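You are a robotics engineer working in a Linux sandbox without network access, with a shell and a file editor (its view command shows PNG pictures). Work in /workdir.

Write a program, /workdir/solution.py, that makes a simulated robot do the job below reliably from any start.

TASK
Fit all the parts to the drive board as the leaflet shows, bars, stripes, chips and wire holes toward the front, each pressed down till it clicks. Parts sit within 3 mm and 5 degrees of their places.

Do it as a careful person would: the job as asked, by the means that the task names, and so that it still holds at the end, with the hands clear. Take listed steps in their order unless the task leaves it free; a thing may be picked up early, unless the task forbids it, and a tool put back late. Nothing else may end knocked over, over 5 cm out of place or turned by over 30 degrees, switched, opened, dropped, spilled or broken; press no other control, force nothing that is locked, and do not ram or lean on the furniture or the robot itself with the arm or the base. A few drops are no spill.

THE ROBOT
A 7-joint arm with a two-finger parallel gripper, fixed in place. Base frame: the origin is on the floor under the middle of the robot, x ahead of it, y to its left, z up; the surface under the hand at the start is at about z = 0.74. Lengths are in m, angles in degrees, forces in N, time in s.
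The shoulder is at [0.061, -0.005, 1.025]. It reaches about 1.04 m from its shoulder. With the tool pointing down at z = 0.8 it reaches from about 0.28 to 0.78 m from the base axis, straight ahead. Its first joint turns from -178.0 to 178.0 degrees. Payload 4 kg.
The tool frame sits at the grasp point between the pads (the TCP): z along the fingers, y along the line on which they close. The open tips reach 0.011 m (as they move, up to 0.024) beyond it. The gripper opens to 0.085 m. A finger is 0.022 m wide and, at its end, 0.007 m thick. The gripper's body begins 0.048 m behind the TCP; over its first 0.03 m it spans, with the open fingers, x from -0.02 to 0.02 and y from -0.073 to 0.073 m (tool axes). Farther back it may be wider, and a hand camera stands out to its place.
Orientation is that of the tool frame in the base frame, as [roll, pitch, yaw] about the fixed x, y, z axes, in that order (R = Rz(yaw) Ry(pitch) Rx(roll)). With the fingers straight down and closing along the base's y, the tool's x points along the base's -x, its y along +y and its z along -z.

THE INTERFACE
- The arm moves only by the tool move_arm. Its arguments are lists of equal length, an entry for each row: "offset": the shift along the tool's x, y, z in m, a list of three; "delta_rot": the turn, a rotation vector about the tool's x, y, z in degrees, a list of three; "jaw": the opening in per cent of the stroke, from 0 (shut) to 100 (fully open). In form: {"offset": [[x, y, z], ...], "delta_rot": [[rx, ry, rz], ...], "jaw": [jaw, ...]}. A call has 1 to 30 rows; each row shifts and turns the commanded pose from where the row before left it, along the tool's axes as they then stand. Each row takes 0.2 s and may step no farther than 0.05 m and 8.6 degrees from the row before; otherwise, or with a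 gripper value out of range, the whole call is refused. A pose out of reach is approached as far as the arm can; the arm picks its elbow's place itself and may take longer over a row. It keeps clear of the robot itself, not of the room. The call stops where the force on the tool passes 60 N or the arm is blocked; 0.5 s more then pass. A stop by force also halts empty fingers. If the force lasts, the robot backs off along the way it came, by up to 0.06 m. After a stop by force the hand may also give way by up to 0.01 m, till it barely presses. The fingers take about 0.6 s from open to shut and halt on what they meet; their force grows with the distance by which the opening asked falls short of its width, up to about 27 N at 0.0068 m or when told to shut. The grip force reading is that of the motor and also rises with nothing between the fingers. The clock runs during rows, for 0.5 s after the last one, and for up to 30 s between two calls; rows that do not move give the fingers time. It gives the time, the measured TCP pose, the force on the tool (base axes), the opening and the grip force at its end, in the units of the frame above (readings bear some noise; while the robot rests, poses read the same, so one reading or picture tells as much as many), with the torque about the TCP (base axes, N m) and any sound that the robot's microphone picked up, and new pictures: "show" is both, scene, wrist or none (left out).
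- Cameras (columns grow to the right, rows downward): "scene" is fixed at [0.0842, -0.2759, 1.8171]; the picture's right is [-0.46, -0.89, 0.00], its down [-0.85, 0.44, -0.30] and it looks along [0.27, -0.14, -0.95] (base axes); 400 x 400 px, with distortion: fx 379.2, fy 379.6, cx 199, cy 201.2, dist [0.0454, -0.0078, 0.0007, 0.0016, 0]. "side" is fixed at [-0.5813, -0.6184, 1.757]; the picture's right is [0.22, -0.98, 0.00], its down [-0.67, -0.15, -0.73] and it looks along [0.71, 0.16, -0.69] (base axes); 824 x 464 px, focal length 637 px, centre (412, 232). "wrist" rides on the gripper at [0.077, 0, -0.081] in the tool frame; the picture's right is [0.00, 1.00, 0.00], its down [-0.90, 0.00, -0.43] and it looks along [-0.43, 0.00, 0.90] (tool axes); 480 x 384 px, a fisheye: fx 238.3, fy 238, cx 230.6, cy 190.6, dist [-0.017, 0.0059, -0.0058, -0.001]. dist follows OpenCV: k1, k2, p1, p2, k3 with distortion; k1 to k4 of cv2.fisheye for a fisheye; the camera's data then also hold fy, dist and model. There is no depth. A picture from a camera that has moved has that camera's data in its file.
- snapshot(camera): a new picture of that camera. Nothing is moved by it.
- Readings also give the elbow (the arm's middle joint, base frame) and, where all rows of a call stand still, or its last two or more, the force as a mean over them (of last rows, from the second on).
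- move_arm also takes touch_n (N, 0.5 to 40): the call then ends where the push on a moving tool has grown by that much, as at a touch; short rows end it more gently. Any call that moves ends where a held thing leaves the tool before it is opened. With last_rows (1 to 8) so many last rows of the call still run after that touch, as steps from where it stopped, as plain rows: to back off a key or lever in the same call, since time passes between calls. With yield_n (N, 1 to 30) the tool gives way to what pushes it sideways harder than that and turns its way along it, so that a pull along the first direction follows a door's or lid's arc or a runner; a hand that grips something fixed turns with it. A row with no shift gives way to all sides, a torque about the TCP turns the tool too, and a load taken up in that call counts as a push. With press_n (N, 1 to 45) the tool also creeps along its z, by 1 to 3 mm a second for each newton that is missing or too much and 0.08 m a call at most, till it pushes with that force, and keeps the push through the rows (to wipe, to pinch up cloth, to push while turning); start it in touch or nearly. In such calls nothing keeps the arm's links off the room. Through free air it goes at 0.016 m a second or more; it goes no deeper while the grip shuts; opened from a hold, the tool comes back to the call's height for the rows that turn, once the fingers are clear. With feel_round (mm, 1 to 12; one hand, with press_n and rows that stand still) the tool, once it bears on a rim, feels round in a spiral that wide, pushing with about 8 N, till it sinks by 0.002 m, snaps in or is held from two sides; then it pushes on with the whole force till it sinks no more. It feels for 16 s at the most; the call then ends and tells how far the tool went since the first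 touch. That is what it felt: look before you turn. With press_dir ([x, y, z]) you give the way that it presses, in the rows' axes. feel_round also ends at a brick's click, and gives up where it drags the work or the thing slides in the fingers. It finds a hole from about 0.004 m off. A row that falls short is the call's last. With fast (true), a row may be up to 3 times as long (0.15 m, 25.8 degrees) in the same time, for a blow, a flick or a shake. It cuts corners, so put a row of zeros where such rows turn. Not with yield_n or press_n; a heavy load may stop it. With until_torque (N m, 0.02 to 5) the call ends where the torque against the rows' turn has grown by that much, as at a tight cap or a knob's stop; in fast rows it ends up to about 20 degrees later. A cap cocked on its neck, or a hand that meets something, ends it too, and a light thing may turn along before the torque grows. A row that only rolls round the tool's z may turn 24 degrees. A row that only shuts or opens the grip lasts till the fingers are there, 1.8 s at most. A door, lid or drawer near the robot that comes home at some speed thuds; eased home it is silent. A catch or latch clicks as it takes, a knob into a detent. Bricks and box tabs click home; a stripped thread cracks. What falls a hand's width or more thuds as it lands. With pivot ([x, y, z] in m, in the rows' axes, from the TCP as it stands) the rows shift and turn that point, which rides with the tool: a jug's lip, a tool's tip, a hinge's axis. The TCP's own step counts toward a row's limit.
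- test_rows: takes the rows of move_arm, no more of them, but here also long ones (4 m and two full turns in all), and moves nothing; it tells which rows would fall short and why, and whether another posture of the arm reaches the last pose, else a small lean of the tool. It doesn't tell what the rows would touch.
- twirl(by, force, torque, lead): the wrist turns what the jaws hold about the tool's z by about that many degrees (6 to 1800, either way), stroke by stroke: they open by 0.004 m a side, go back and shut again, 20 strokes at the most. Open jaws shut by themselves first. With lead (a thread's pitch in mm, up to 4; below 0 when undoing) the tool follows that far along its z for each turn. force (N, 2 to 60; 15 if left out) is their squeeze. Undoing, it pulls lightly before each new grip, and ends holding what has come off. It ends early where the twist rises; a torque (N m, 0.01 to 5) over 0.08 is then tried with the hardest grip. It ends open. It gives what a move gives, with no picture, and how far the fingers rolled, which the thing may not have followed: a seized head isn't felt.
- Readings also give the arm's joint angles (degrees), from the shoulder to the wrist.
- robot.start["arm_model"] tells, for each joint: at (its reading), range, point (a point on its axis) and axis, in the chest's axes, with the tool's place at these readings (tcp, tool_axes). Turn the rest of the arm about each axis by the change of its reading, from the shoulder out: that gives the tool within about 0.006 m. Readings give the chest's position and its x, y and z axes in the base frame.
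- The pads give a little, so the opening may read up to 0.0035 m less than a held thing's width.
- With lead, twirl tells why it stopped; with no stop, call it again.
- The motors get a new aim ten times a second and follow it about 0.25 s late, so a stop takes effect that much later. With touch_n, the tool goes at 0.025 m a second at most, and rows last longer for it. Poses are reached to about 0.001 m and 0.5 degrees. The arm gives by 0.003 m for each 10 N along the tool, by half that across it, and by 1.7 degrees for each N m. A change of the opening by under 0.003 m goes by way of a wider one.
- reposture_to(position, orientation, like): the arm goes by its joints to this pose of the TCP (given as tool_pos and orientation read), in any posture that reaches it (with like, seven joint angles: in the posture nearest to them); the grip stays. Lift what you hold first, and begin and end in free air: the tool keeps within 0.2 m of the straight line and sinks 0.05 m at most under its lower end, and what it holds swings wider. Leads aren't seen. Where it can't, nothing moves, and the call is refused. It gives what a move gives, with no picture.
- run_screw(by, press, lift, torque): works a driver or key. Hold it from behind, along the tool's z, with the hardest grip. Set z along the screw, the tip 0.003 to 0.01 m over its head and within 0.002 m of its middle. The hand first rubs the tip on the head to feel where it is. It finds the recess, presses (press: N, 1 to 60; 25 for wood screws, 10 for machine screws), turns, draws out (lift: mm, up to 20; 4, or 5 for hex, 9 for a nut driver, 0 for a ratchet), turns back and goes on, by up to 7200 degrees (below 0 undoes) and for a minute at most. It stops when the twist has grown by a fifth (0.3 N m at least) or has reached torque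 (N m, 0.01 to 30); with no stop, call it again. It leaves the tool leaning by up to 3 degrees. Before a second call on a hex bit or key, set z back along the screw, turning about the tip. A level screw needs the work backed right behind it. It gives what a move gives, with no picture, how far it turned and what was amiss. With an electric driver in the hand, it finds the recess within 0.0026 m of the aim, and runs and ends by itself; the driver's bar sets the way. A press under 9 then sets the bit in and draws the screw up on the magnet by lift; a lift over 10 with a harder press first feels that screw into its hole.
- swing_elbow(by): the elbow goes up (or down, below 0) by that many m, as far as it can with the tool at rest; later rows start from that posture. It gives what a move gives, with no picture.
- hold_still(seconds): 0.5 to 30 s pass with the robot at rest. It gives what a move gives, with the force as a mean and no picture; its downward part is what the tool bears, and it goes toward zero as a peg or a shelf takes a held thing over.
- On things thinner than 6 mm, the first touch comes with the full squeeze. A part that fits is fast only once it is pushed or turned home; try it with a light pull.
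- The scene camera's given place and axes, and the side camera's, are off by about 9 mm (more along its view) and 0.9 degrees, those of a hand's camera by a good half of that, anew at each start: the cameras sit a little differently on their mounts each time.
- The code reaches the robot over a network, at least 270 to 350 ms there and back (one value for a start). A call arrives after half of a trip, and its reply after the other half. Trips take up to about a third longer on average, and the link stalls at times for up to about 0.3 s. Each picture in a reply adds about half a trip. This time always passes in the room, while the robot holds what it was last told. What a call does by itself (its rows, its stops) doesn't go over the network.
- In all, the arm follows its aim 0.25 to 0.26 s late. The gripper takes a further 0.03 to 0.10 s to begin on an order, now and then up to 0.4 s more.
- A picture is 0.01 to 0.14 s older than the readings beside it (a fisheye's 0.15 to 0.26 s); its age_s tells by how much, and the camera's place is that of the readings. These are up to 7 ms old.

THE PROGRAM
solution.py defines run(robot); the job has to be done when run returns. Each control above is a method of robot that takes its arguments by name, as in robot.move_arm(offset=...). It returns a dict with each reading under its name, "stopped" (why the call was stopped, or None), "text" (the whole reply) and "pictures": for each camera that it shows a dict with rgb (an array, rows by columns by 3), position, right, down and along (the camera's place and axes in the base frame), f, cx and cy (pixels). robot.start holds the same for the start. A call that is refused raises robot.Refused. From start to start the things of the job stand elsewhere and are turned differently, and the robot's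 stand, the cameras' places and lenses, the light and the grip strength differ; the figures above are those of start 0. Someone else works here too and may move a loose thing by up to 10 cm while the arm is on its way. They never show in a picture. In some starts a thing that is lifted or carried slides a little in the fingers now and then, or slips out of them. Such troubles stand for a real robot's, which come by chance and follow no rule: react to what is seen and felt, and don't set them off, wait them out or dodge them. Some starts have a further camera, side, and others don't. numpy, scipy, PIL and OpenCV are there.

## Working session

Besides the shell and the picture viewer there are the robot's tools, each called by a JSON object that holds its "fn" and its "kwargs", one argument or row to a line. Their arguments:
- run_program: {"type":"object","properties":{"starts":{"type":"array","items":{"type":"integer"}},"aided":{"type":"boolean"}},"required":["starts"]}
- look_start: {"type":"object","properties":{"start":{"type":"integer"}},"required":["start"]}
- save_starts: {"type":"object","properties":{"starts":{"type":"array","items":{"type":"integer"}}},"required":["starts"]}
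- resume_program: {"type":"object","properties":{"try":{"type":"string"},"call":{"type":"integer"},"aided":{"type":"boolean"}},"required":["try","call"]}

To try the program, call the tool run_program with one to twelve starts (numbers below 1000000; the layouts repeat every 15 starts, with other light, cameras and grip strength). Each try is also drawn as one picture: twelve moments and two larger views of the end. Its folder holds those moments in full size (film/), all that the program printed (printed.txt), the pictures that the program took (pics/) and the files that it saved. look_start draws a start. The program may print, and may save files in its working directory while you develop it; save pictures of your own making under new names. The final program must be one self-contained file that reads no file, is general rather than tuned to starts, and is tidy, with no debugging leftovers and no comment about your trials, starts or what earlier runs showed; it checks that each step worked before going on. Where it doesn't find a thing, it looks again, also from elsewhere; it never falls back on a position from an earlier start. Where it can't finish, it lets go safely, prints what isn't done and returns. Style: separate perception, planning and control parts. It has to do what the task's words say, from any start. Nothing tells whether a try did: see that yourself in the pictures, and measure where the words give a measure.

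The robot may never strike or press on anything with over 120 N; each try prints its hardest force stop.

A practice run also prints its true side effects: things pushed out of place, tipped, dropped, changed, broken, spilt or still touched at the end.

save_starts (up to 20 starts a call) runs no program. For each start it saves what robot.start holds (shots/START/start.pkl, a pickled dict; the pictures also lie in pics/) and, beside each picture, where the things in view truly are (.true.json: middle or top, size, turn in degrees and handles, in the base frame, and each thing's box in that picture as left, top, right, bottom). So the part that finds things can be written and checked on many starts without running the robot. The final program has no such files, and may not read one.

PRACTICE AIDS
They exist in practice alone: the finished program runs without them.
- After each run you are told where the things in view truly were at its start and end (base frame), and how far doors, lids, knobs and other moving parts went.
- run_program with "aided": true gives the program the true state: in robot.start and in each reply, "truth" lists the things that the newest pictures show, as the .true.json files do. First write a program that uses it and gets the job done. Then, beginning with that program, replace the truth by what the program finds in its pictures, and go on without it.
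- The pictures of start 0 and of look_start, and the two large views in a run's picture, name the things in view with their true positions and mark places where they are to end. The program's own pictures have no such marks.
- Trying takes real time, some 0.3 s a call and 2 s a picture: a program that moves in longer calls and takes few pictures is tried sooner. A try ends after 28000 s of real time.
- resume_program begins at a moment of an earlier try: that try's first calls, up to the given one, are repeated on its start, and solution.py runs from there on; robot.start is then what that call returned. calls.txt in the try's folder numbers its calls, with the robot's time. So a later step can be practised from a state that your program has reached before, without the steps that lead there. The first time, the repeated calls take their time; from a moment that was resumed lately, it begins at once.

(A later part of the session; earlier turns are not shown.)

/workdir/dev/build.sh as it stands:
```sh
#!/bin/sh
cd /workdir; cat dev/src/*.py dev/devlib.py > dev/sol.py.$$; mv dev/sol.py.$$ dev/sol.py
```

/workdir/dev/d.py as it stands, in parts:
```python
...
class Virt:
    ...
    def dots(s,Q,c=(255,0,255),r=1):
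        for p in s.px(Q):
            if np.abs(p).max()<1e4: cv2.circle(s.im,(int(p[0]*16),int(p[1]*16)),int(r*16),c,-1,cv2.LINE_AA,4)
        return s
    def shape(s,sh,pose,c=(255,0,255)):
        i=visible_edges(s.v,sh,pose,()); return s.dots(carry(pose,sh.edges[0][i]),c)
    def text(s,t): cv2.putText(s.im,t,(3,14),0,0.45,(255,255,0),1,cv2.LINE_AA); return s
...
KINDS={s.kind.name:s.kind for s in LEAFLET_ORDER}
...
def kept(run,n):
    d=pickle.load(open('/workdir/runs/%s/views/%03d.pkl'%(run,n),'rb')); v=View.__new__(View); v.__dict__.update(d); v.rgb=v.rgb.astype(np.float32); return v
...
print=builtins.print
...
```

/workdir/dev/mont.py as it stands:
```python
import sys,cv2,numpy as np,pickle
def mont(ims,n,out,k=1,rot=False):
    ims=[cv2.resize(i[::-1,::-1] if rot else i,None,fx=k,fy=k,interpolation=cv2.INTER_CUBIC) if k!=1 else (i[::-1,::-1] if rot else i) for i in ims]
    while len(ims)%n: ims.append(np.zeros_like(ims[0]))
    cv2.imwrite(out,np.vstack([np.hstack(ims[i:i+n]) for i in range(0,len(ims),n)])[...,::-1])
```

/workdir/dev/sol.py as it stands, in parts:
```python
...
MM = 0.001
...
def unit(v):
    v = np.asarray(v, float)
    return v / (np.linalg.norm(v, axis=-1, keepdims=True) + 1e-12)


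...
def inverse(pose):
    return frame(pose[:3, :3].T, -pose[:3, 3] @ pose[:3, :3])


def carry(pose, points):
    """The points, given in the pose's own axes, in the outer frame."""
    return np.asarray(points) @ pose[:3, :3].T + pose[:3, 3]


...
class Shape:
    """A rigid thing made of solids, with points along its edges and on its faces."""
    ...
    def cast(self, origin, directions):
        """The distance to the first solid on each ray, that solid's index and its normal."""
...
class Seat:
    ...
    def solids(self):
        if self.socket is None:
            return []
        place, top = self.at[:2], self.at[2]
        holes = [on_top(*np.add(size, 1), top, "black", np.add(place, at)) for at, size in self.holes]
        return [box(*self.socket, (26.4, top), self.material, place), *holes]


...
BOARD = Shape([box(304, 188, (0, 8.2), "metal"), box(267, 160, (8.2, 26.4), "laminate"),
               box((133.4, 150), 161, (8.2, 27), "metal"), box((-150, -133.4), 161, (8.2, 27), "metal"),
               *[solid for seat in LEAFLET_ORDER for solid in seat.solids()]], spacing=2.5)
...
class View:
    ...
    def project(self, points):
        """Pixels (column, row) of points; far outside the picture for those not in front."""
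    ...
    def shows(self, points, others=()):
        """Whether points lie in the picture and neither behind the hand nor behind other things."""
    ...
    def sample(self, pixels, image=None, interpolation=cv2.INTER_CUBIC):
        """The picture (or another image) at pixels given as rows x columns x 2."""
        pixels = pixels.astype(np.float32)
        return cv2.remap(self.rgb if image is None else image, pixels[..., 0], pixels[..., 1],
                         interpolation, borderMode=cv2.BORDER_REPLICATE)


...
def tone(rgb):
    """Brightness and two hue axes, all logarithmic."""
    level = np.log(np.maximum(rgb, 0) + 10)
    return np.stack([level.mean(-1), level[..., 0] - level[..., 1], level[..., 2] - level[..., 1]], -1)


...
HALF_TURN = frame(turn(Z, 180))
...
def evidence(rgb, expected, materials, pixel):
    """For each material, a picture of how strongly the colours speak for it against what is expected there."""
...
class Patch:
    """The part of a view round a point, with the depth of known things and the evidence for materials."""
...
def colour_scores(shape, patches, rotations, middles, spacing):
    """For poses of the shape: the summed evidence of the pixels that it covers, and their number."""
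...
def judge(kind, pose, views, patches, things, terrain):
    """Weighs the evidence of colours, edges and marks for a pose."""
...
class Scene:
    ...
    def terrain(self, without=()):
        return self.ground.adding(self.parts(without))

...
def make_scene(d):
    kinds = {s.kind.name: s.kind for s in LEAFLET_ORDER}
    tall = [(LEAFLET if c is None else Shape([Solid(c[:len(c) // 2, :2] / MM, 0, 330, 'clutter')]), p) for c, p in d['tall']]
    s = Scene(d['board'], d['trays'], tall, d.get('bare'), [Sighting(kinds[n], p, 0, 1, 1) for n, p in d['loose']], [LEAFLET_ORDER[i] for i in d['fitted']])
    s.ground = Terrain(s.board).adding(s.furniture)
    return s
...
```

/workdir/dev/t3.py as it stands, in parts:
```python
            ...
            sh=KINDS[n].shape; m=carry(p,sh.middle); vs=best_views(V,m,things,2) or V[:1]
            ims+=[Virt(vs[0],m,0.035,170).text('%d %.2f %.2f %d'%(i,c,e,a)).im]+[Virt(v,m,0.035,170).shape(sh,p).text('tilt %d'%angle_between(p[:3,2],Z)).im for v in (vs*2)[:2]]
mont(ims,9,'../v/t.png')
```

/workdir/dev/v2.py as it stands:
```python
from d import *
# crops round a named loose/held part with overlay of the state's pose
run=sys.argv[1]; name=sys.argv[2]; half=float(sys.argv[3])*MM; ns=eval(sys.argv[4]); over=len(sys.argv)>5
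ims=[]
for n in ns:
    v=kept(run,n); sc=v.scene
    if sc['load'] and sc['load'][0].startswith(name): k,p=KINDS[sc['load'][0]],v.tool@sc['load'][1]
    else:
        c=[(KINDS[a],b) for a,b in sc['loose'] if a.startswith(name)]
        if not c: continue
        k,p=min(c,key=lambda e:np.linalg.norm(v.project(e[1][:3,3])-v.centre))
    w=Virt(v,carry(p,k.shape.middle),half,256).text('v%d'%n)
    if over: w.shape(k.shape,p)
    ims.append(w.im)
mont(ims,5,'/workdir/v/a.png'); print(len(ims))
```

View /workdir/v/a.png

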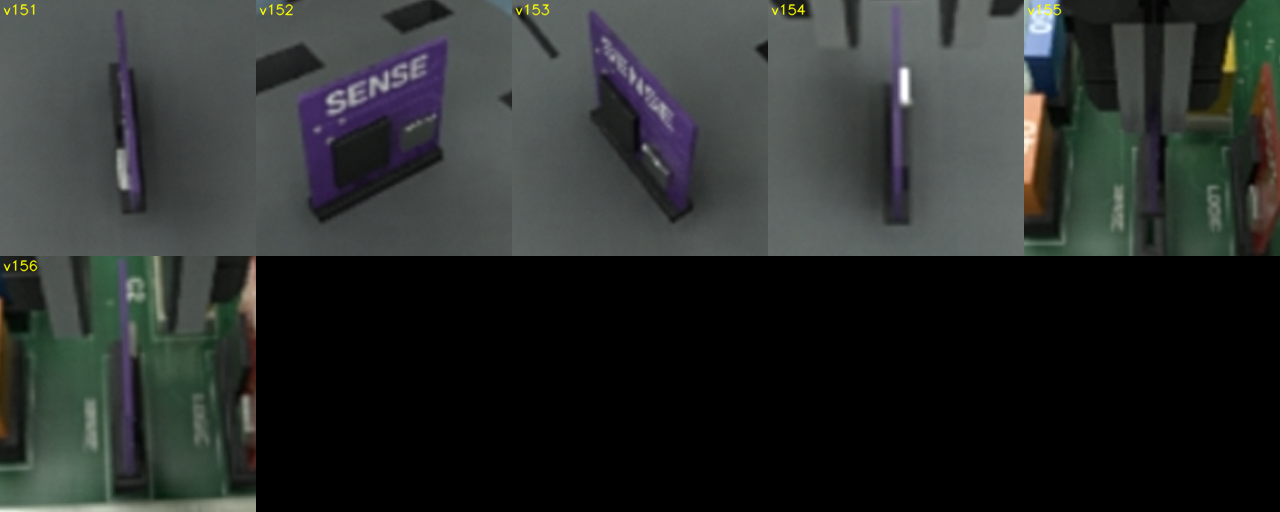

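```bash
cd /workdir/dev; export OMP_NUM_THREADS=1; cat > n1.py <<'E'
from d import *
run='018_start16'; k=KINDS['purple card']
sc=make_scene(kept(run,154).scene); part=[p for p in sc.loose if p.kind is k][0]
things=sc.things(without=[part]); terr=sc.terrain(without=[part])
ims=[]
for n in (151,152,153,154):
    v=kept(run,n); P=[Patch(v,part.middle,k.shape.radius+.015,things,k.shape.materials)]
    for pose in (part.pose,part.pose@HALF_TURN):
        placed=pose[None,:3,:3],carry(pose,k.shape.middle)[None]
        c,cnt=np.ravel(colour_scores(k.shape,P,*placed,k.shape.radius/20))
        s=judge(k,pose,[v],P,things,terr); print(n,round(c),round(cnt),round(s.score),'%.2f %.2f'%(s.colour,s.edges))
    ims.append(Virt(v,part.middle,.032,256).shape(k.shape,part.pose).im)
    p=P[0]; ev=p.evidence.reshape(-1,p.size,p.size)
    for m,e in zip(k.shape.materials,ev):
        im=cv2.resize(np.uint8(np.clip(e*40+128,0,255)),(256,256),interpolation=0); im=np.dstack([im]*3); cv2.putText(im,m,(3,14),0,.5,(255,255,0)); ims.append(im)
mont(ims,4,'/workdir/v/a.png')
E
python3 n1.py 2>&1 | tail
```

```text
151 749 913 1170 0.27 0.63
151 1037 922 1361 0.37 0.56
152 4920 3585 5937 0.46 0.82
152 5064 3277 6332 0.51 0.76
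153 4386 2659 4917 0.55 0.56
153 3469 2218 4146 0.52 0.55
154 807 644 1397 0.41 0.68
154 498 590 1020 0.28 0.68
```

View /workdir/v/a.png

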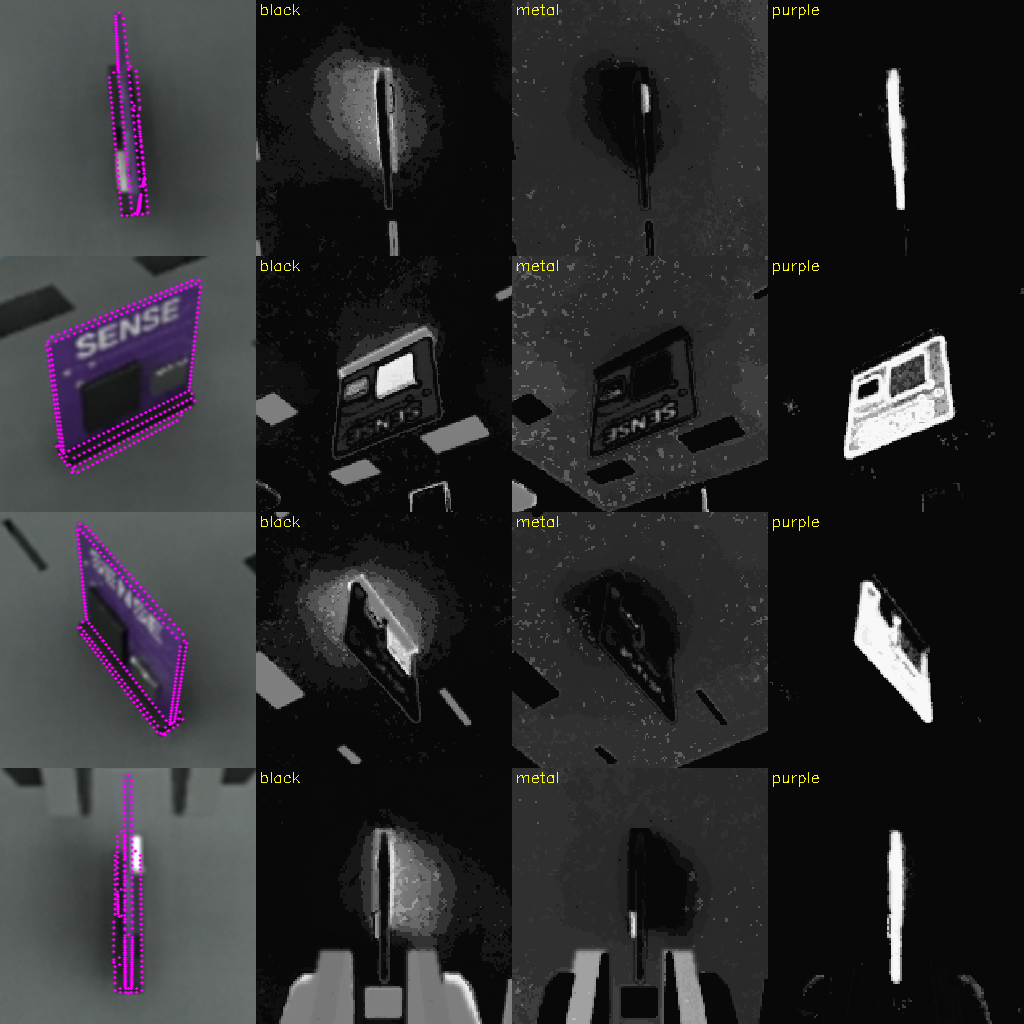

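```bash
cd /workdir/dev; export OMP_NUM_THREADS=1; cat > n1.py <<'E'
from d import *
run='018_start16'; k=KINDS['purple card']
sc=make_scene(kept(run,154).scene); part=[p for p in sc.loose if p.kind is k][0]
things=sc.things(without=[part]); terr=sc.terrain(without=[part])
ims=[]
def exact(shape,pose,p):
    u,v=np.meshgrid(*[(np.arange(p.size)-p.middle)/p.focal]*2)
    rays=unit(np.stack([u,v,np.ones(u.shape)],-1)).reshape(-1,3)@p.axes.T
    t=time.time()
    d,i,_=shape.cast(carry(inverse(pose),p.eye),rays@pose[:3,:3]); t=time.time()-t
    ok=np.isfinite(d)&(d*(rays@p.axes[:,2])<p.depth.ravel()+2*MM)
    m=np.array([shape.materials.index(s.material) for s in shape.solids])[i]
    ev=p.evidence.reshape(-1,p.size**2)[m,np.arange(p.size**2)]
    return [(round(ev[ok&(i==j)].sum()),int((ok&(i==j)).sum())) for j in range(len(shape.solids))],round(ev[ok].sum()),ok.sum(),round(t,3)
for n in (151,152,153,154):
    v=kept(run,n); P=[Patch(v,part.middle,k.shape.radius+.015,things,k.shape.materials)]
    for pose in (part.pose,part.pose@HALF_TURN):
        placed=pose[None,:3,:3],carry(pose,k.shape.middle)[None]
        c,cnt=np.ravel(colour_scores(k.shape,P,*placed,k.shape.radius/20))
        print(n,round(c),round(cnt),exact(k.shape,pose,P[0]))
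    ims.append(Virt(v,part.middle,.032,320).shape(k.shape,part.pose@HALF_TURN).im)
mont(ims,4,'/workdir/v/a.png')
E
python3 n1.py 2>&1 | tail
```

```text
151 749 913 ([(1075, 368), (-48, 306), (0, 0), (9, 72), (-177, 61)], 859, np.int64(807), 0.002)
151 1037 922 ([(990, 339), (54, 241), (0, 0), (-118, 111), (-6, 99)], 920, np.int64(790), 0.002)
152 4920 3585 ([(4572, 2882), (-42, 412), (0, 0), (0, 0), (0, 0)], 4530, np.int64(3294), 0.002)
152 5064 3277 ([(4818, 2188), (-42, 412), (0, 0), (687, 543), (-401, 151)], 5062, np.int64(3294), 0.002)
153 4386 2659 ([(3663, 1832), (126, 370), (0, 0), (0, 0), (0, 0)], 3790, np.int64(2202), 0.002)
153 3469 2218 ([(3883, 1358), (127, 368), (0, 0), (184, 326), (-403, 150)], 3791, np.int64(2202), 0.002)
154 807 644 ([(568, 192), (-90, 198), (0, 0), (-27, 59), (-176, 59)], 275, np.int64(508), 0.001)
154 498 590 ([(568, 192), (69, 207), (0, 0), (-97, 58), (24, 40)], 563, np.int64(497), 0.001)
```

View /workdir/v/a.png

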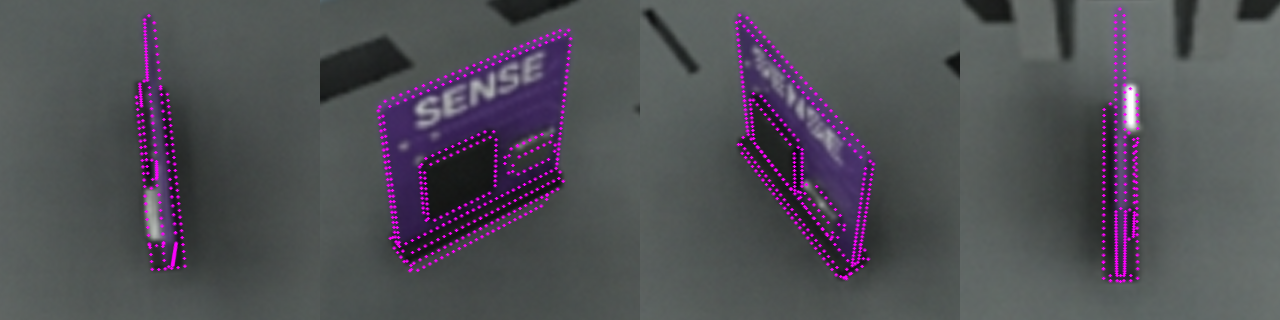

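```bash
cd /workdir; awk '/===== 1 /,/===== 3 /' runs/018_start25/trace.txt | cut -c1-170 | grep -v "held0" | head -150
```

```text
 194.3 c99 v20 ===== 1 film capacitor cpu 82 rss 276
 201.5 c103 v21 see film capacitor 1 at [-388. -114.    7.] tilt 90 flat col 0.73 edge 0.62 top 358 front inf moved [ 0.4  0.1 -0. ][-0.   0.  -0.2]
 208.3 c107 v22 see film capacitor 2 at [-388. -114.    7.] tilt 90 flat col 0.77 edge 0.60 top 860 front inf moved [ 0.2  0.  -0. ][ 0.  -0.  -0.3]
 208.3 c107 v22 plan film capacitor x w32 lean -37>53 gaps 6.0 2.0 cost 7.4 FINAL
 211.1 c114 v22 unwind [ 5.9 54.6 -0.4 70.2 23.2 61.  66.8] would fall short: row 7, 8, 9, 10, 11, 12, 13, 14, 15, 16, 17 (row 7: joint 7 at its end (1 is at the shoulder
 221.0 c124 v22 >> Setback: the arm finds no way to its goal.
 231.4 c129 v23 see film capacitor 1 at [-388. -114.    7.] tilt 90 flat col 0.87 edge 0.74 top 316 front inf moved [0.1 0.1 0. ][-0.   0.   0.3]
 238.9 c133 v24 see film capacitor 2 at [-388. -114.    7.] tilt 90 flat col 0.77 edge 0.74 top 599 front inf moved [-0.3 -0.1 -0.1][ 0.  -0.  -0.6]
 238.9 c133 v24 plan film capacitor x w32 lean 37>-53 gaps 6.0 2.0 cost 7.7 FINAL
 241.8 c140 v24 unwind [ -1.1  56.2  16.7  64.6 -23.6  68.1 -42.7] would fall short: row 8, 9, 10, 11, 12, 13, 14, 15, 18, 19, 20, 21 (row 8: joint 7 at its end (1 is at 
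 254.7 c150 v24 >> Setback: the arm finds no way to its goal.
 265.4 c155 v25 see film capacitor 1 at [-388. -114.    7.] tilt 90 flat col 0.76 edge 0.76 top 361 front inf moved [0.1 0.6 0.1][-0.   0.   0.3]
 276.8 c160 v26 see film capacitor 2 at [-388. -114.    8.] tilt 90 flat col 0.77 edge 0.70 top 725 front inf moved [ 0.1 -0.1  0.2][ 0.  -0.  -0.1]
 276.8 c160 v26 plan film capacitor x w32 lean 0>-0 gaps 6.0 6.0 cost 8.6 
 285.3 c165 v27 see film capacitor 3 at [-388. -114.    8.] tilt 90 flat col 0.79 edge 0.69 top 907 front inf moved [-0.  -0.1  0. ][-0.  0.  0.]
 292.5 c169 v27 grasp False [ 0.1 -0.2  1.8][-0.   0.2  0.1] [0.6 0.2 0.5]
 294.2 c170 v27 closed 31.9 32.0 [ 0.1 -0.   0.3] 27.8
 297.1 c172 v27 lifted 31.9 [ 0.2  0.1 -0.1] []
 303.3 c177 v28 held 0.50 [ 0.1 -0.1  0.1][ 0. -0.  0.]
 309.4 c180 v28 put True [ 0.  -1.5  0. ] [-0.7  0.4 -0.1]
 320.4 c188 v29 see film capacitor 1 at [-356. -257.    7.] tilt 90 flat col 0.83 edge 0.76 top 386 front inf moved [-0.2 -0.2 -0.1][ 0.  -0.   0.1]
 327.9 c192 v30 see film capacitor 2 at [-356. -257.    7.] tilt 90 flat col 0.82 edge 0.73 top 728 front inf moved [-0.2 -0.1 -0. ][-0.   0.  -0.5]
 327.9 c192 v30 plan film capacitor x w32 lean -45>45 gaps 6.0 2.5 cost 4.9 FINAL
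 337.4 c197 v31 see film capacitor 3 at [-356. -257.    7.] tilt 90 flat col 0.82 edge 0.71 top 778 front inf moved [-0.  -0.  -0.1][ 0. -0. -0.]
 344.0 c201 v31 grasp False [0.3 0.6 1.1][-0.  -0.3 -0.2] [-0.8  0.4  0.4]
 345.6 c202 v31 closed 31.9 32.0 [ 0.1 -0.   0.1] 27.4
 348.5 c204 v31 lifted 31.9 [0.1 0.5 0.1] []
 357.9 c209 v32 held 0.66 [-0.1  1.1  0.1][-0.   0.9 -0.1]
 357.9 c209 v32 board seen [-0.1  0.3  0. ][ 0.2 -0.1  0. ]
 363.7 c212 v32 down True [ 0.2 -0.4  4.4][ 0.1 -0.3 -0.2] [ 0.2 -0.2  1.2] False
 367.2 c213 v32 sound heard: snap
 367.2 c213 v32 pressed 3: it sank and bears again, or is h [-0.7 -0.1 -1.1] [-2.3  1.4  8.2] True ['the tool went since the first touch: [-0.0009, 0.0003, -0.0045]', 'he
 372.2 c216 v32 left [-0.4  0.3  0.3] True
 373.2 c217 v33 confirm at [63.  2. 43.] tilt 15 col 0.92 edge 0.60 top 788 front inf moved [ 0.6 -1.7  1.1][-12.2  -9.5  -0. ]
 373.2 c217 v33 unwind [ -86.7   47.7  -42.6  127.8  156.    35.9 -131.9] every row is in reach
 394.3 c226 v34 confirm at [62. -0. 42.] tilt 2 col 0.82 edge 0.69 top 239 front inf moved [-0.6 -0.   0.1][-1.5 -1.   0.2]
 394.3 c226 v34 ===== 2 red fuse cpu 89 rss 276
 400.1 c230 v35 see red fuse 1 at [180.  57.   4.] tilt 90 flat col 0.71 edge 0.65 top 1207 front inf moved [ 0.   0.  -0.1][-0.   0.  -0.4]
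 409.3 c234 v36 see red fuse 2 at [179.  57.   5.] tilt 87 col 0.71 edge 0.66 top 2900 front inf moved [0.2 0.7 0.6][ 2.5 -1.9  0.4]
 409.3 c234 v36 plan red fuse x w28 lean 4>8 gaps 6.0 6.0 cost 8.1 
 417.4 c239 v37 see red fuse 3 at [179.  57.   4.] tilt 90 flat col 0.71 edge 0.67 top 4136 front inf moved [ 0.1  0.  -0.5][-2.5  1.9 -0.3]
 424.2 c243 v37 grasp True [ 0.3 -0.5 -5.3][ 0.1 -0.1 -0.3] [0.2 0.7 0.1]
 445.2 c257 v40 parts 17 of 17 sought []
 445.2 c257 v40 >> Setback: a finger touched something on the way to the red fuse.
 451.2 c261 v41 see red fuse 1 at [179.  57.   4.] tilt 90 flat col 0.73 edge 0.75 top 1862 front inf moved [ 0.1  0.3 -0.1][-0.   0.  -0.1]
 460.5 c265 v42 see red fuse 2 at [179.  57.   4.] tilt 90 flat col 0.69 edge 0.61 top 2772 front inf moved [ 0.  -0.3 -0. ][ 0.  -0.   0.1]
 460.5 c265 v42 plan red fuse x w28 lean 0>-0 gaps 6.0 6.0 cost 8.0 
 468.7 c270 v43 see red fuse 3 at [179.  57.   4.] tilt 90 flat col 0.70 edge 0.67 top 3985 front inf moved [ 0.  -0.1 -0. ][-0.   0.  -0.1]
 475.3 c274 v43 grasp True [-0.6 -0.3 -5.8][-0.2 -0.1 -0. ] [-0.4  0.3  1.1]
 495.9 c288 v46 parts 17 of 17 sought []
 495.9 c288 v46 >> Setback: a finger touched something on the way to the red fuse.
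 502.2 c292 v47 see red fuse 1 at [179.  57.   4.] tilt 90 flat col 0.82 edge 0.81 top 1909 front inf moved [-0.2  0.1  0. ][ 0.  -0.   0.1]
 510.6 c296 v48 see red fuse 2 at [179.  57.   4.] tilt 90 flat col 0.74 edge 0.65 top 2896 front inf moved [ 0.  -0.1  0. ][-0.   0.  -0.2]
 510.6 c296 v48 plan red fuse x w28 lean 0>-0 gaps 6.0 6.0 cost 10.0 
 521.3 c301 v49 see red fuse 3 at [179.  57.   4.] tilt 90 flat col 0.76 edge 0.72 top 4677 front inf moved [-0.   0.1  0. ][ 0.  -0.   0.2]
 528.0 c305 v49 grasp True [ 0.6  0.2 -5.3][0.2 0.1 0.3] [-0.5  0.5  0.8]
 549.4 c319 v52 parts 17 of 17 sought []
 549.4 c319 v52 >> Setback: a finger touched something on the way to the red fuse.
 555.5 c323 v53 see red fuse 1 at [179.  57.   4.] tilt 90 flat col 0.73 edge 0.74 top 1921 front inf moved [ 0.1  0.2 -0.1][-0.   0.  -0.3]
 564.9 c327 v54 see red fuse 2 at [179.  57.   5.] tilt 87 col 0.71 edge 0.69 top 2891 front inf moved [-0.1 -0.3  0.4][ 2.7 -2.3  0.3]
 564.9 c327 v54 plan red fuse x w28 lean -19>-23 gaps 4.0 6.0 cost 9.4 
 573.1 c332 v55 see red fuse 3 at [179.  57.   4.] tilt 90 flat col 0.69 edge 0.63 top 2571 front inf moved [ 0.1 -0.  -0.4][-2.7  2.3 -0.2]
 579.9 c336 v55 grasp False [-0.4 -0.6 -0.8][0.3 0.2 0.2] [0.3 0.3 0.6]
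 581.5 c337 v55 closed 28.3 28.0 [-0.1  0.2  0.4] 28.2
 584.4 c339 v55 lifted 28.3 [ 0.2 -0.1  0.1] []
 593.7 c344 v56 held 0.66 [-0.5  0.3  0.1][-0.   0.9  0.1]
 599.8 c347 v56 put True [-1.3 -1.   0.8] [-0.8 -0.4  0.6]
 610.8 c355 v57 see red fuse 1 at [-355. -256.    4.] tilt 90 flat col 0.79 edge 0.80 top 2454 front inf moved [-0.1  0.6 -0.9][0.1 0.3 1.1]
 617.5 c359 v58 see red fuse 2 at [-355. -257.    4.] tilt 90 flat col 0.77 edge 0.75 top 5228 front inf moved [-0.1  0.1  0.3][-0.   0.   0.1]
 617.5 c359 v58 plan red fuse x w28 lean 60>-30 gaps 6.0 6.0 cost 3.6 FINAL
 626.9 c364 v59 see red fuse 1 at [-349. -259.  -14.] tilt 94 col 0.00 edge 0.00 top 11 front inf moved [ -6.   -2.7 -18.5][ 10.4  35.  -53. ]
 626.9 c364 v59 >> Setback: the red fuse lies otherwise than it seemed.
 633.7 c369 v60 see red fuse 1 at [-352. -258.  -30.] tilt 12 col 0.00 edge 0.00 top 132 front inf moved [ -3.4  -1.3 -34. ][78.3  9.2 -2.1]
 639.6 c373 v61 see red fuse 1 at [-356. -255.  -18.] tilt 43 col 0.00 edge 0.00 top 665 front inf moved [  2.   -0.9 -22.3][129.8 -33.9 -19.5]
 646.5 c377 v62 see red fuse 1 at [-350. -258.  -19.] tilt 27 col 0.00 edge 0.00 top 525 front inf moved [ -5.   -2.5 -22.9][110.5  39.5  14.5]
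 653.3 c381 v63 see red fuse 1 at [-354. -258.  -17.] tilt 57 col 0.00 edge 0.00 top 178 front inf moved [ -1.9   0.4 -21.7][146.9   6.1  -6.9]
 660.2 c385 v64 see red fuse 1 at [-347. -257.  -16.] tilt 90 col 0.00 edge 0.00 top 30 front inf moved [ -6.1  -5.  -20.7][  84.6   24.5 -134.2]
 660.2 c385 v64 plan red fuse x w28 lean 60>-30 gaps 6.0 6.0 cost 3.6 FINAL
 669.9 c390 v65 see red fuse 1 at [-345. -268.  -33.] tilt 20 col 0.00 edge 0.00 top 88 front inf moved [-15.3   0.6 -36.9][ 70.6 -41.2 -80. ]
 669.9 c390 v65 >> Setback: the red fuse lies otherwise than it seemed.
 676.8 c395 v66 see red fuse 1 at [-357. -258.  -30.] tilt 13 col 0.00 edge 0.00 top 132 front inf moved [ -0.1   2.5 -34.7][64.8 49.5 43.5]
 682.7 c399 v67 see red fuse 1 at [-351. -262.  -29.] tilt 27 col 0.00 edge 0.00 top 135 front inf moved [ -6.8   1.3 -33.6][111.8  30.9  31. ]
 689.5 c403 v68 see red fuse 1 at [-360. -264.  -31.] tilt 27 col 0.00 edge 0.00 top 67 front inf moved [ -1.9   9.2 -35.4][96.8 -6.7 26.3]
 696.5 c407 v69 see red fuse 1 at [-365. -259.  -26.] tilt 41 col 0.00 edge 0.00 top 122 front inf moved [  5.3   9.  -30.7][117.6 -37.2   2.8]
 703.5 c411 v70 see red fuse 1 at [-347. -257.  -16.] tilt 90 col 0.00 edge 0.00 top 36 front inf moved [ -6.1  -5.  -20.7][  84.6   24.5 -134.2]
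 703.5 c411 v70 plan red fuse x w28 lean 60>-30 gaps 6.0 6.0 cost 3.6 FINAL
 713.1 c416 v71 see red fuse 1 at [-347. -253.  -18.] tilt 94 col 0.00 edge 0.00 top 27 front inf moved [ -3.   -8.8 -22.8][ 16.2  54.1 -48. ]
 713.1 c416 v71 >> Setback: the red fuse lies otherwise than it seemed.
 720.1 c421 v72 see red fuse 1 at [-348. -257.  -30.] tilt 16 col 0.00 edge 0.00 top 129 front inf moved [ -5.2  -5.  -34.7][66.8 38.3 30.6]
 726.0 c425 v73 see red fuse 1 at [-354. -258.  -17.] tilt 57 col 0.00 edge 0.00 top 190 front inf moved [ -1.9   0.4 -21.7][146.9   6.1  -6.9]
 732.9 c429 v74 see red fuse 1 at [-354. -256.  -15.] tilt 54 col 0.00 edge 0.00 top 677 front inf moved [ -0.8  -1.  -18.8][ 28.  -29.9 -98.3]
 739.7 c433 v75 see red fuse 1 at [-361. -267.  -23.] tilt 51 col 0.00 edge 0.00 top 108 front inf moved [ -3.2  10.8 -27.7][131.5  52.4  46.1]
 746.9 c437 v76 see red fuse 1 at [-350. -258.  -19.] tilt 27 col 0.00 edge 0.00 top 515 front inf moved [ -5.   -2.5 -22.9][110.5  39.5  14.5]
 746.9 c437 v76 plan red fuse x w28 lean 60>-30 gaps 6.0 6.0 cost 3.6 FINAL
 756.6 c442 v77 see red fuse 1 at [-347. -253.  -18.] tilt 94 col 0.00 edge 0.00 top 45 front inf moved [ -3.   -8.8 -22.8][ 16.2  54.1 -48. ]
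 756.6 c442 v77 >> Setback: the red fuse lies otherwise than it seemed.
 763.5 c447 v78 see red fuse 1 at [-355. -258.  -31.] tilt 17 col 0.00 edge 0.00 top 131 front inf moved [ -0.8   0.5 -35.6][ 54.6 -70.6 -67.6]
 769.4 c451 v79 see red fuse 1 at [-356. -255.  -18.] tilt 43 col 0.00 edge 0.00 top 662 front inf moved [  2.   -0.9 -22.3][129.8 -33.9 -19.5]
 776.4 c455 v80 see red fuse 1 at [-347. -263.  -24.] tilt 43 col 0.00 edge 0.00 top 138 front inf moved [-10.4  -1.6 -28.2][ 42.6 -31.3 -88.4]
 783.2 c459 v81 see red fuse 1 at [-356. -255.  -18.] tilt 43 col 0.00 edge 0.00 top 658 front inf moved [  2.   -0.9 -22.3][129.8 -33.9 -19.5]
 790.1 c463 v82 see red fuse 1 at [-354. -256.  -15.] tilt 54 col 0.00 edge 0.00 top 668 front inf moved [ -0.8  -1.  -18.8][ 28.  -29.9 -98.3]
 790.1 c463 v82 plan red fuse x w28 lean 60>-30 gaps 6.0 6.0 cost 3.6 FINAL
 799.7 c468 v83 see red fuse 1 at [-344. -259.  -26.] tilt 40 col 0.00 edge 0.00 top 99 front inf moved [ -9.8  -5.9 -30.3][ 53.7  -0.1 -35.9]
 799.7 c468 v83 >> Setback: the red fuse lies otherwise than it seemed.
 806.7 c473 v84 see red fuse 1 at [-349. -255.  -30.] tilt 4 col 0.00 edge 0.00 top 128 front inf moved [ -3.5  -5.6 -34.7][77.1 44.5 37.2]
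 812.8 c477 v85 see red fuse 1 at [-352. -265.  -32.] tilt 27 col 0.00 edge 0.00 top 131 front inf moved [ -7.8   3.7 -36.1][102.3 -37.5 -72.7]
 820.0 c481 v86 see red fuse 1 at [-356. -256.   -8.] tilt 87 col 0.00 edge 0.00 top 55 front inf moved [  1.4   0.4 -12.6][  2.7  -1.9 -70.6]
 827.0 c485 v87 see red fuse 1 at [-349. -261.  -22.] tilt 57 col 0.00 edge 0.00 top 27 front inf moved [ -8.   -1.3 -26.4][ 40.3  15.8 -37.1]
 834.1 c489 v88 see red fuse 1 at [-356. -256.   -8.] tilt 87 col 0.00 edge 0.00 top 55 front inf moved [  1.4   0.4 -12.6][  2.7  -1.9 -70.6]
 834.1 c489 v88 plan red fuse x w28 lean 60>-30 gaps 6.0 6.0 cost 3.6 FINAL
 843.5 c494 v89 see red fuse 1 at [-347. -253.  -18.] tilt 94 col 0.00 edge 0.00 top 30 front inf moved [ -3.   -8.8 -22.8][ 16.2  54.1 -48. ]
 843.5 c494 v89 >> Setback: the red fuse lies otherwise than it seemed.
 850.6 c499 v90 see red fuse 1 at [-353. -260.  -32.] tilt 29 col 0.00 edge 0.00 top 106 front inf moved [ -3.9   0.2 -35.8][ 85.   25.2 -27.8]
 856.5 c503 v91 see red fuse 1 at [-348. -261.  -23.] tilt 66 col 0.00 edge 0.00 top 115 front inf moved [ -8.7  -1.8 -27.4][108.5  34.5 -73.5]
 863.5 c507 v92 see red fuse 1 at [-347. -257.  -16.] tilt 90 col 0.00 edge 0.00 top 30 front inf moved [ -6.1  -5.  -20.7][  84.6   24.5 -134.2]
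 870.5 c511 v93 see red fuse 1 at [-357. -257.  -16.] tilt 60 col 0.00 edge 0.00 top 318 front inf moved [  0.7   1.8 -20.2][ 19.   37.1 142.3]
 877.7 c515 v94 see red fuse 1 at [-354. -256.  -15.] tilt 54 col 0.00 edge 0.00 top 676 front inf moved [ -0.8  -1.  -18.8][ 28.  -29.9 -98.3]
 877.7 c515 v94 plan red fuse x w28 lean 60>-30 gaps 6.0 6.0 cost 3.6 FINAL
 887.3 c520 v95 see red fuse 1 at [-347. -253.  -18.] tilt 94 col 0.00 edge 0.00 top 30 front inf moved [ -3.   -8.8 -22.8][ 16.2  54.1 -48. ]
 887.3 c520 v95 >> Setback: the red fuse lies otherwise than it seemed.
 894.3 c525 v96 see red fuse 1 at [-356. -262.  -31.] tilt 10 col 0.00 edge 0.00 top 128 front inf moved [ -3.1   4.4 -35.1][75.2 29.9 28.7]
 900.5 c529 v97 see red fuse 1 at [-363. -264.  -26.] tilt 46 col 0.00 edge 0.00 top 121 front inf moved [  0.2  10.9 -30. ][127.6  -9.4  24.4]
 907.6 c533 v98 see red fuse 1 at [-356. -256.   -8.] tilt 87 col 0.00 edge 0.00 top 77 front inf moved [  1.4   0.4 -12.6][  2.7  -1.9 -70.6]
 914.7 c537 v99 see red fuse 1 at [-356. -256.   -8.] tilt 87 col 0.00 edge 0.00 top 3 front inf moved [  1.4   0.4 -12.6][  2.7  -1.9 -70.6]
 921.6 c541 v100 see red fuse 1 at [-351. -254.  -13.] tilt 90 col 0.00 edge 0.00 top 8 front inf moved [ -1.   -5.2 -17.2][-6.4 32.3 11.7]
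 921.6 c541 v100 plan red fuse x w28 lean 60>-30 gaps 6.0 6.0 cost 3.6 FINAL
 931.2 c546 v101 see red fuse 1 at [-354. -257.  -23.] tilt 59 col 0.00 edge 0.00 top 61 front inf moved [ -0.7  -0.6 -27.6][27.6 22.2 15. ]
 931.2 c546 v101 >> Setback: the red fuse lies otherwise than it seemed.
 938.3 c551 v102 see red fuse 1 at [-356. -256.   -8.] tilt 87 col 0.00 edge 0.00 top 29 front inf moved [  1.4   0.4 -12.6][  2.7  -1.9 -70.6]
 944.3 c555 v103 see red fuse 1 at [-356. -256.   -8.] tilt 87 col 0.00 edge 0.00 top 3 front inf moved [  1.4   0.4 -12.6][  2.7  -1.9 -70.6]
 951.3 c559 v104 see red fuse 1 at [-350. -258.  -19.] tilt 27 col 0.00 edge 0.00 top 517 front inf moved [ -5.   -2.5 -22.9][110.5  39.5  14.5]
 958.2 c563 v105 see red fuse 1 at [-357. -257.  -16.] tilt 60 col 0.00 edge 0.00 top 310 front inf moved [  0.7   1.8 -20.2][ 19.   37.1 142.3]
 965.2 c567 v106 see red fuse 1 at [-352. -249.  -16.] tilt 78 col 0.00 edge 0.00 top 0 front inf moved [  3.4  -7.7 -20.6][ 4.6 34.5 17.5]
 965.2 c567 v106 plan red fuse x w28 lean 60>-30 gaps 6.0 6.0 cost 3.6 FINAL
 974.9 c572 v107 see red fuse 1 at [-347. -253.  -18.] tilt 94 col 0.00 edge 0.00 top 30 front inf moved [ -3.   -8.8 -22.8][ 16.2  54.1 -48. ]
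 974.9 c572 v107 >> Setback: the red fuse lies otherwise than it seemed.
 982.1 c577 v108 see red fuse 1 at [-359. -257.  -30.] tilt 5 col 0.00 edge 0.00 top 129 front inf moved [  2.4   3.1 -34.7][ 82.  -49.9 -48.2]
 988.0 c581 v109 see red fuse 1 at [-356. -256.   -8.] tilt 87 col 0.00 edge 0.00 top 3 front inf moved [  1.4   0.4 -12.6][  2.7  -1.9 -70.6]
 995.0 c585 v110 see red fuse 1 at [-360. -264.  -31.] tilt 27 col 0.00 edge 0.00 top 63 front inf moved [ -1.9   9.2 -35.4][96.8 -6.7 26.3]
1002.0 c589 v111 see red fuse 1 at [-356. -255.  -18.] tilt 43 col 0.00 edge 0.00 top 667 front inf moved [  2.   -0.9 -22.3][129.8 -33.9 -19.5]
1009.1 c593 v112 see red fuse 1 at [-347. -260.  -22.] tilt 49 col 0.00 edge 0.00 top 166 front inf moved [ -8.3  -3.3 -26.2][ 41.8 -16.5 -71.5]
1009.1 c593 v112 plan red fuse x w28 lean 60>-30 gaps 6.0 6.0 cost 3.6 FINAL
1018.9 c598 v113 see red fuse 1 at [-347. -253.  -18.] tilt 94 col 0.00 edge 0.00 top 30 front inf moved [ -3.   -8.8 -22.8][ 16.2  54.1 -48. ]
1018.9 c598 v113 >> Setback: the red fuse lies otherwise than it seemed.
1018.9 c598 v113 NOT DONE the red fuse could not be fitted
1018.9 c598 v113 ===== 3 blue fuse cpu 125 rss 276
```

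```bash
cd /workdir/dev; export OMP_NUM_THREADS=1; python3 v2.py 018_start25 "red fuse" 55 '[35,36,37,38,39,41,42,43,55,59]' 2>&1 | tail -1; grep -E "^(24[1-4]) " ../runs/018_start25/replies.txt | cut -c1-620
```

```text
10
241 move_arm {'offset': 4, 'delta_rot': 4, 'jaw': 4, 'touch_n': 3} t: 420.8 | tool_pos: [0.3767, -0.5602, 0.7871] | orientation: [-179.9, -7.4, -116.3] | force: [-0.9, 0.0, -0.4] | wrist_torque: [0.0, -0.01, -0.01] | grip_width: 0.0405 | gripper_force: 0.1 | joint angles: [-44.8, 58.7, 28.5, 64.9, -21.5, 57.3, -45.2]
242 move_arm {'offset': 4, 'delta_rot': 4, 'jaw': 4, 'touch_n': 3} t: 422.5 | tool_pos: [0.3753, -0.5607, 0.7744] | orientation: [180.0, -7.4, -116.3] | force: [1.3, -0.8, 0.1] | wrist_torque: [0.0, -0.01, 0.06] | grip_width: 0.0405 | gripper_force: 0.0 | joint angles: [-45.1, 59.6, 28.2, 65.4, -21.8, 55.9, -44.9]
243 move_arm {'offset': 5, 'delta_rot': 5, 'jaw': 5, 'touch_n': 3} t: 424.2 | tool_pos: [0.3755, -0.5617, 0.7717] | orientation: [-179.9, -7.4, -115.8] | force: [0.2, 0.7, 0.1] | wrist_torque: [0.01, 0.01, 0.02] | grip_width: 0.0405 | gripper_force: 0.1 | joint angles: [-45.2, 59.9, 28.0, 65.3, -21.8, 55.6, -44.4] | stopped in row 5: the force on the tool changed by as much as was asked; the commanded pose now lies on the row's line, as far along as the tool got
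244 move_arm {'offset': 3, 'delta_rot': 3, 'jaw': 3} t: 425.6 | tool_pos: [0.3775, -0.5572, 0.8009] | orientation: [180.0, -7.4, -115.8] | force: [0.0, -0.2, -0.6] | wrist_torque: [0.0, 0.0, -0.01] | grip_width: 0.0409 | gripper_force: 0.0 | joint angles: [-44.5, 57.3, 28.7, 65.1, -21.0, 58.3, -45.0]
```

View /workdir/v/a.png

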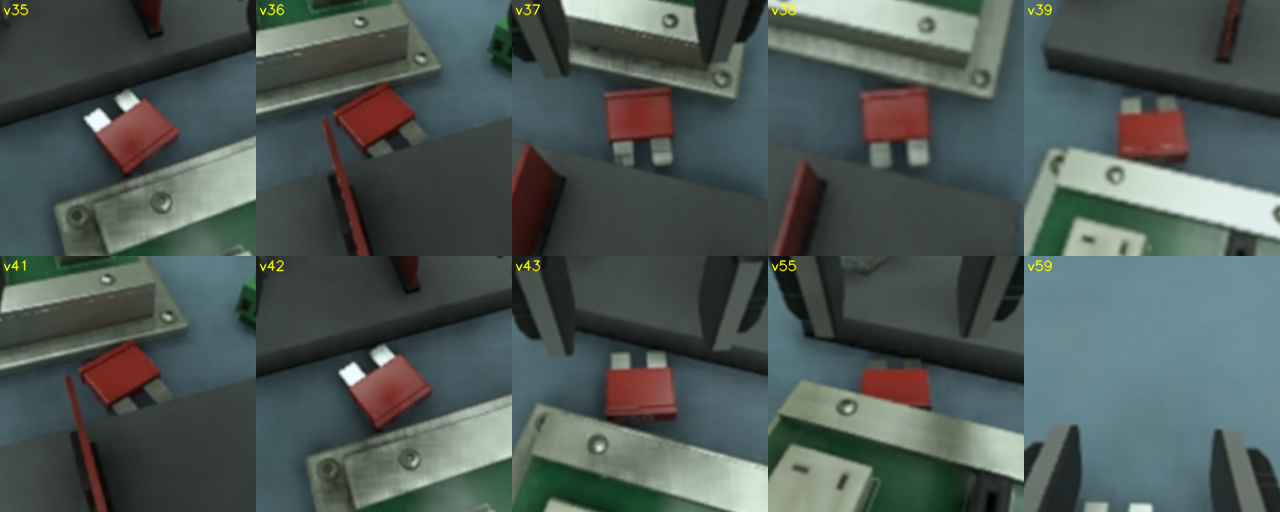

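```bash
cd /workdir/dev; export OMP_NUM_THREADS=1; cat > n2.py <<'E'
from d import *
ims=[]
for n in (35,36,37,38,42,43):
    v=kept('018_start25',n); B=v.scene['board']
    w=Virt(v,carry(B,(0.158,0.07,0.005)),0.04,400).shape(BOARD,B).text('v%d'%n)
    w.dots(carry(B,np.array([(x,y,8) for x in (156,160,164) for y in range(40,100,6)])*MM),(255,255,0),0.7)
    ims.append(w.im)
mont(ims,3,'/workdir/v/a.png')
E
python3 n2.py 2>&1 | tail -1
```

```text
(no output)
```

View /workdir/v/a.png

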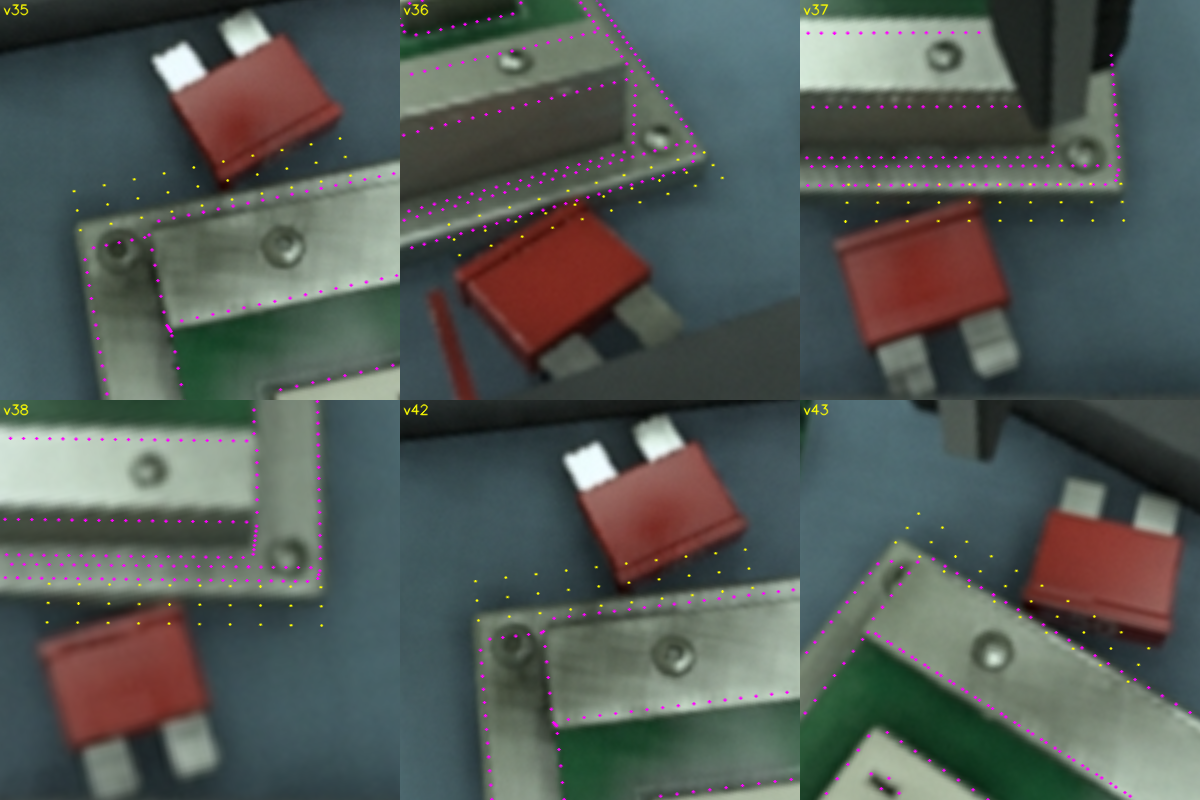

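```bash
cd /workdir/dev; export OMP_NUM_THREADS=1; cat > n2.py <<'E'
from d import *
# profile of edge strength for the plate's top edges, from views on that side
def strength(V,B,pts,along):
    tot=[]
    for v in V:
        P=carry(B,pts); ok=v.shows(P,[(Shape(BOARD.solids[1:4]),B)])&(np.linalg.norm(P-v.eye,axis=1)<0.3)
        if ok.sum()<5: continue
        P=P[ok]; a=B[:3,:3]@along; ac=unit(np.cross(a,P-v.eye)); px=np.linalg.norm(P-v.eye,axis=1)[:,None]/238
        c=v.sample(v.project(np.stack([P+ac*px*0.7,P-ac*px*0.7])))
        tot+=list(np.abs(tone(c[0])-tone(c[1]))@[1,3,3])
    return np.mean(tot) if tot else 0
for run in ('018_start25','018_start16','018_start17','018_start20','018_start27'):
    V=[kept(run,n) for n in range(1,60)]; B=V[-1].scene['board']
    for v in V[:14]: v.pose=v.given@inverse(V[-1].given)@V[-1].pose
    out=[]
    for sx in (1,-1):
        W=[v for v in V if sx*carry(inverse(B),v.eye)[0]<0.16]
        xs=np.arange(150,164,.5); s=[strength(W,B,np.array([(sx*x,y,8) for y in [*range(-93,-82,2),*range(83,94,2)]])*MM,Y) for x in xs]; out.append(xs[np.argmax(s)])
    for sy in (1,-1):
        W=[v for v in V if sy*carry(inverse(B),v.eye)[1]<0.09]
        ys=np.arange(88,102,.5); s=[strength(W,B,np.array([(x,sy*y,8) for x in range(-150,150,5)])*MM,X) for y in ys]; out.append(ys[np.argmax(s)])
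    print(run,out)
E
python3 n2.py 2>&1 | tail -5
```

```text
018_start25 [np.float64(157.5), np.float64(158.0), np.float64(94.5), np.float64(94.5)]
018_start16 [np.float64(157.5), np.float64(158.0), np.float64(94.5), np.float64(94.5)]
018_start17 [np.float64(157.5), np.float64(158.0), np.float64(95.0), np.float64(95.0)]
018_start20 [np.float64(152.0), np.float64(157.5), np.float64(95.0), np.float64(94.5)]
018_start27 [np.float64(157.5), np.float64(157.5), np.float64(94.5), np.float64(95.0)]
```

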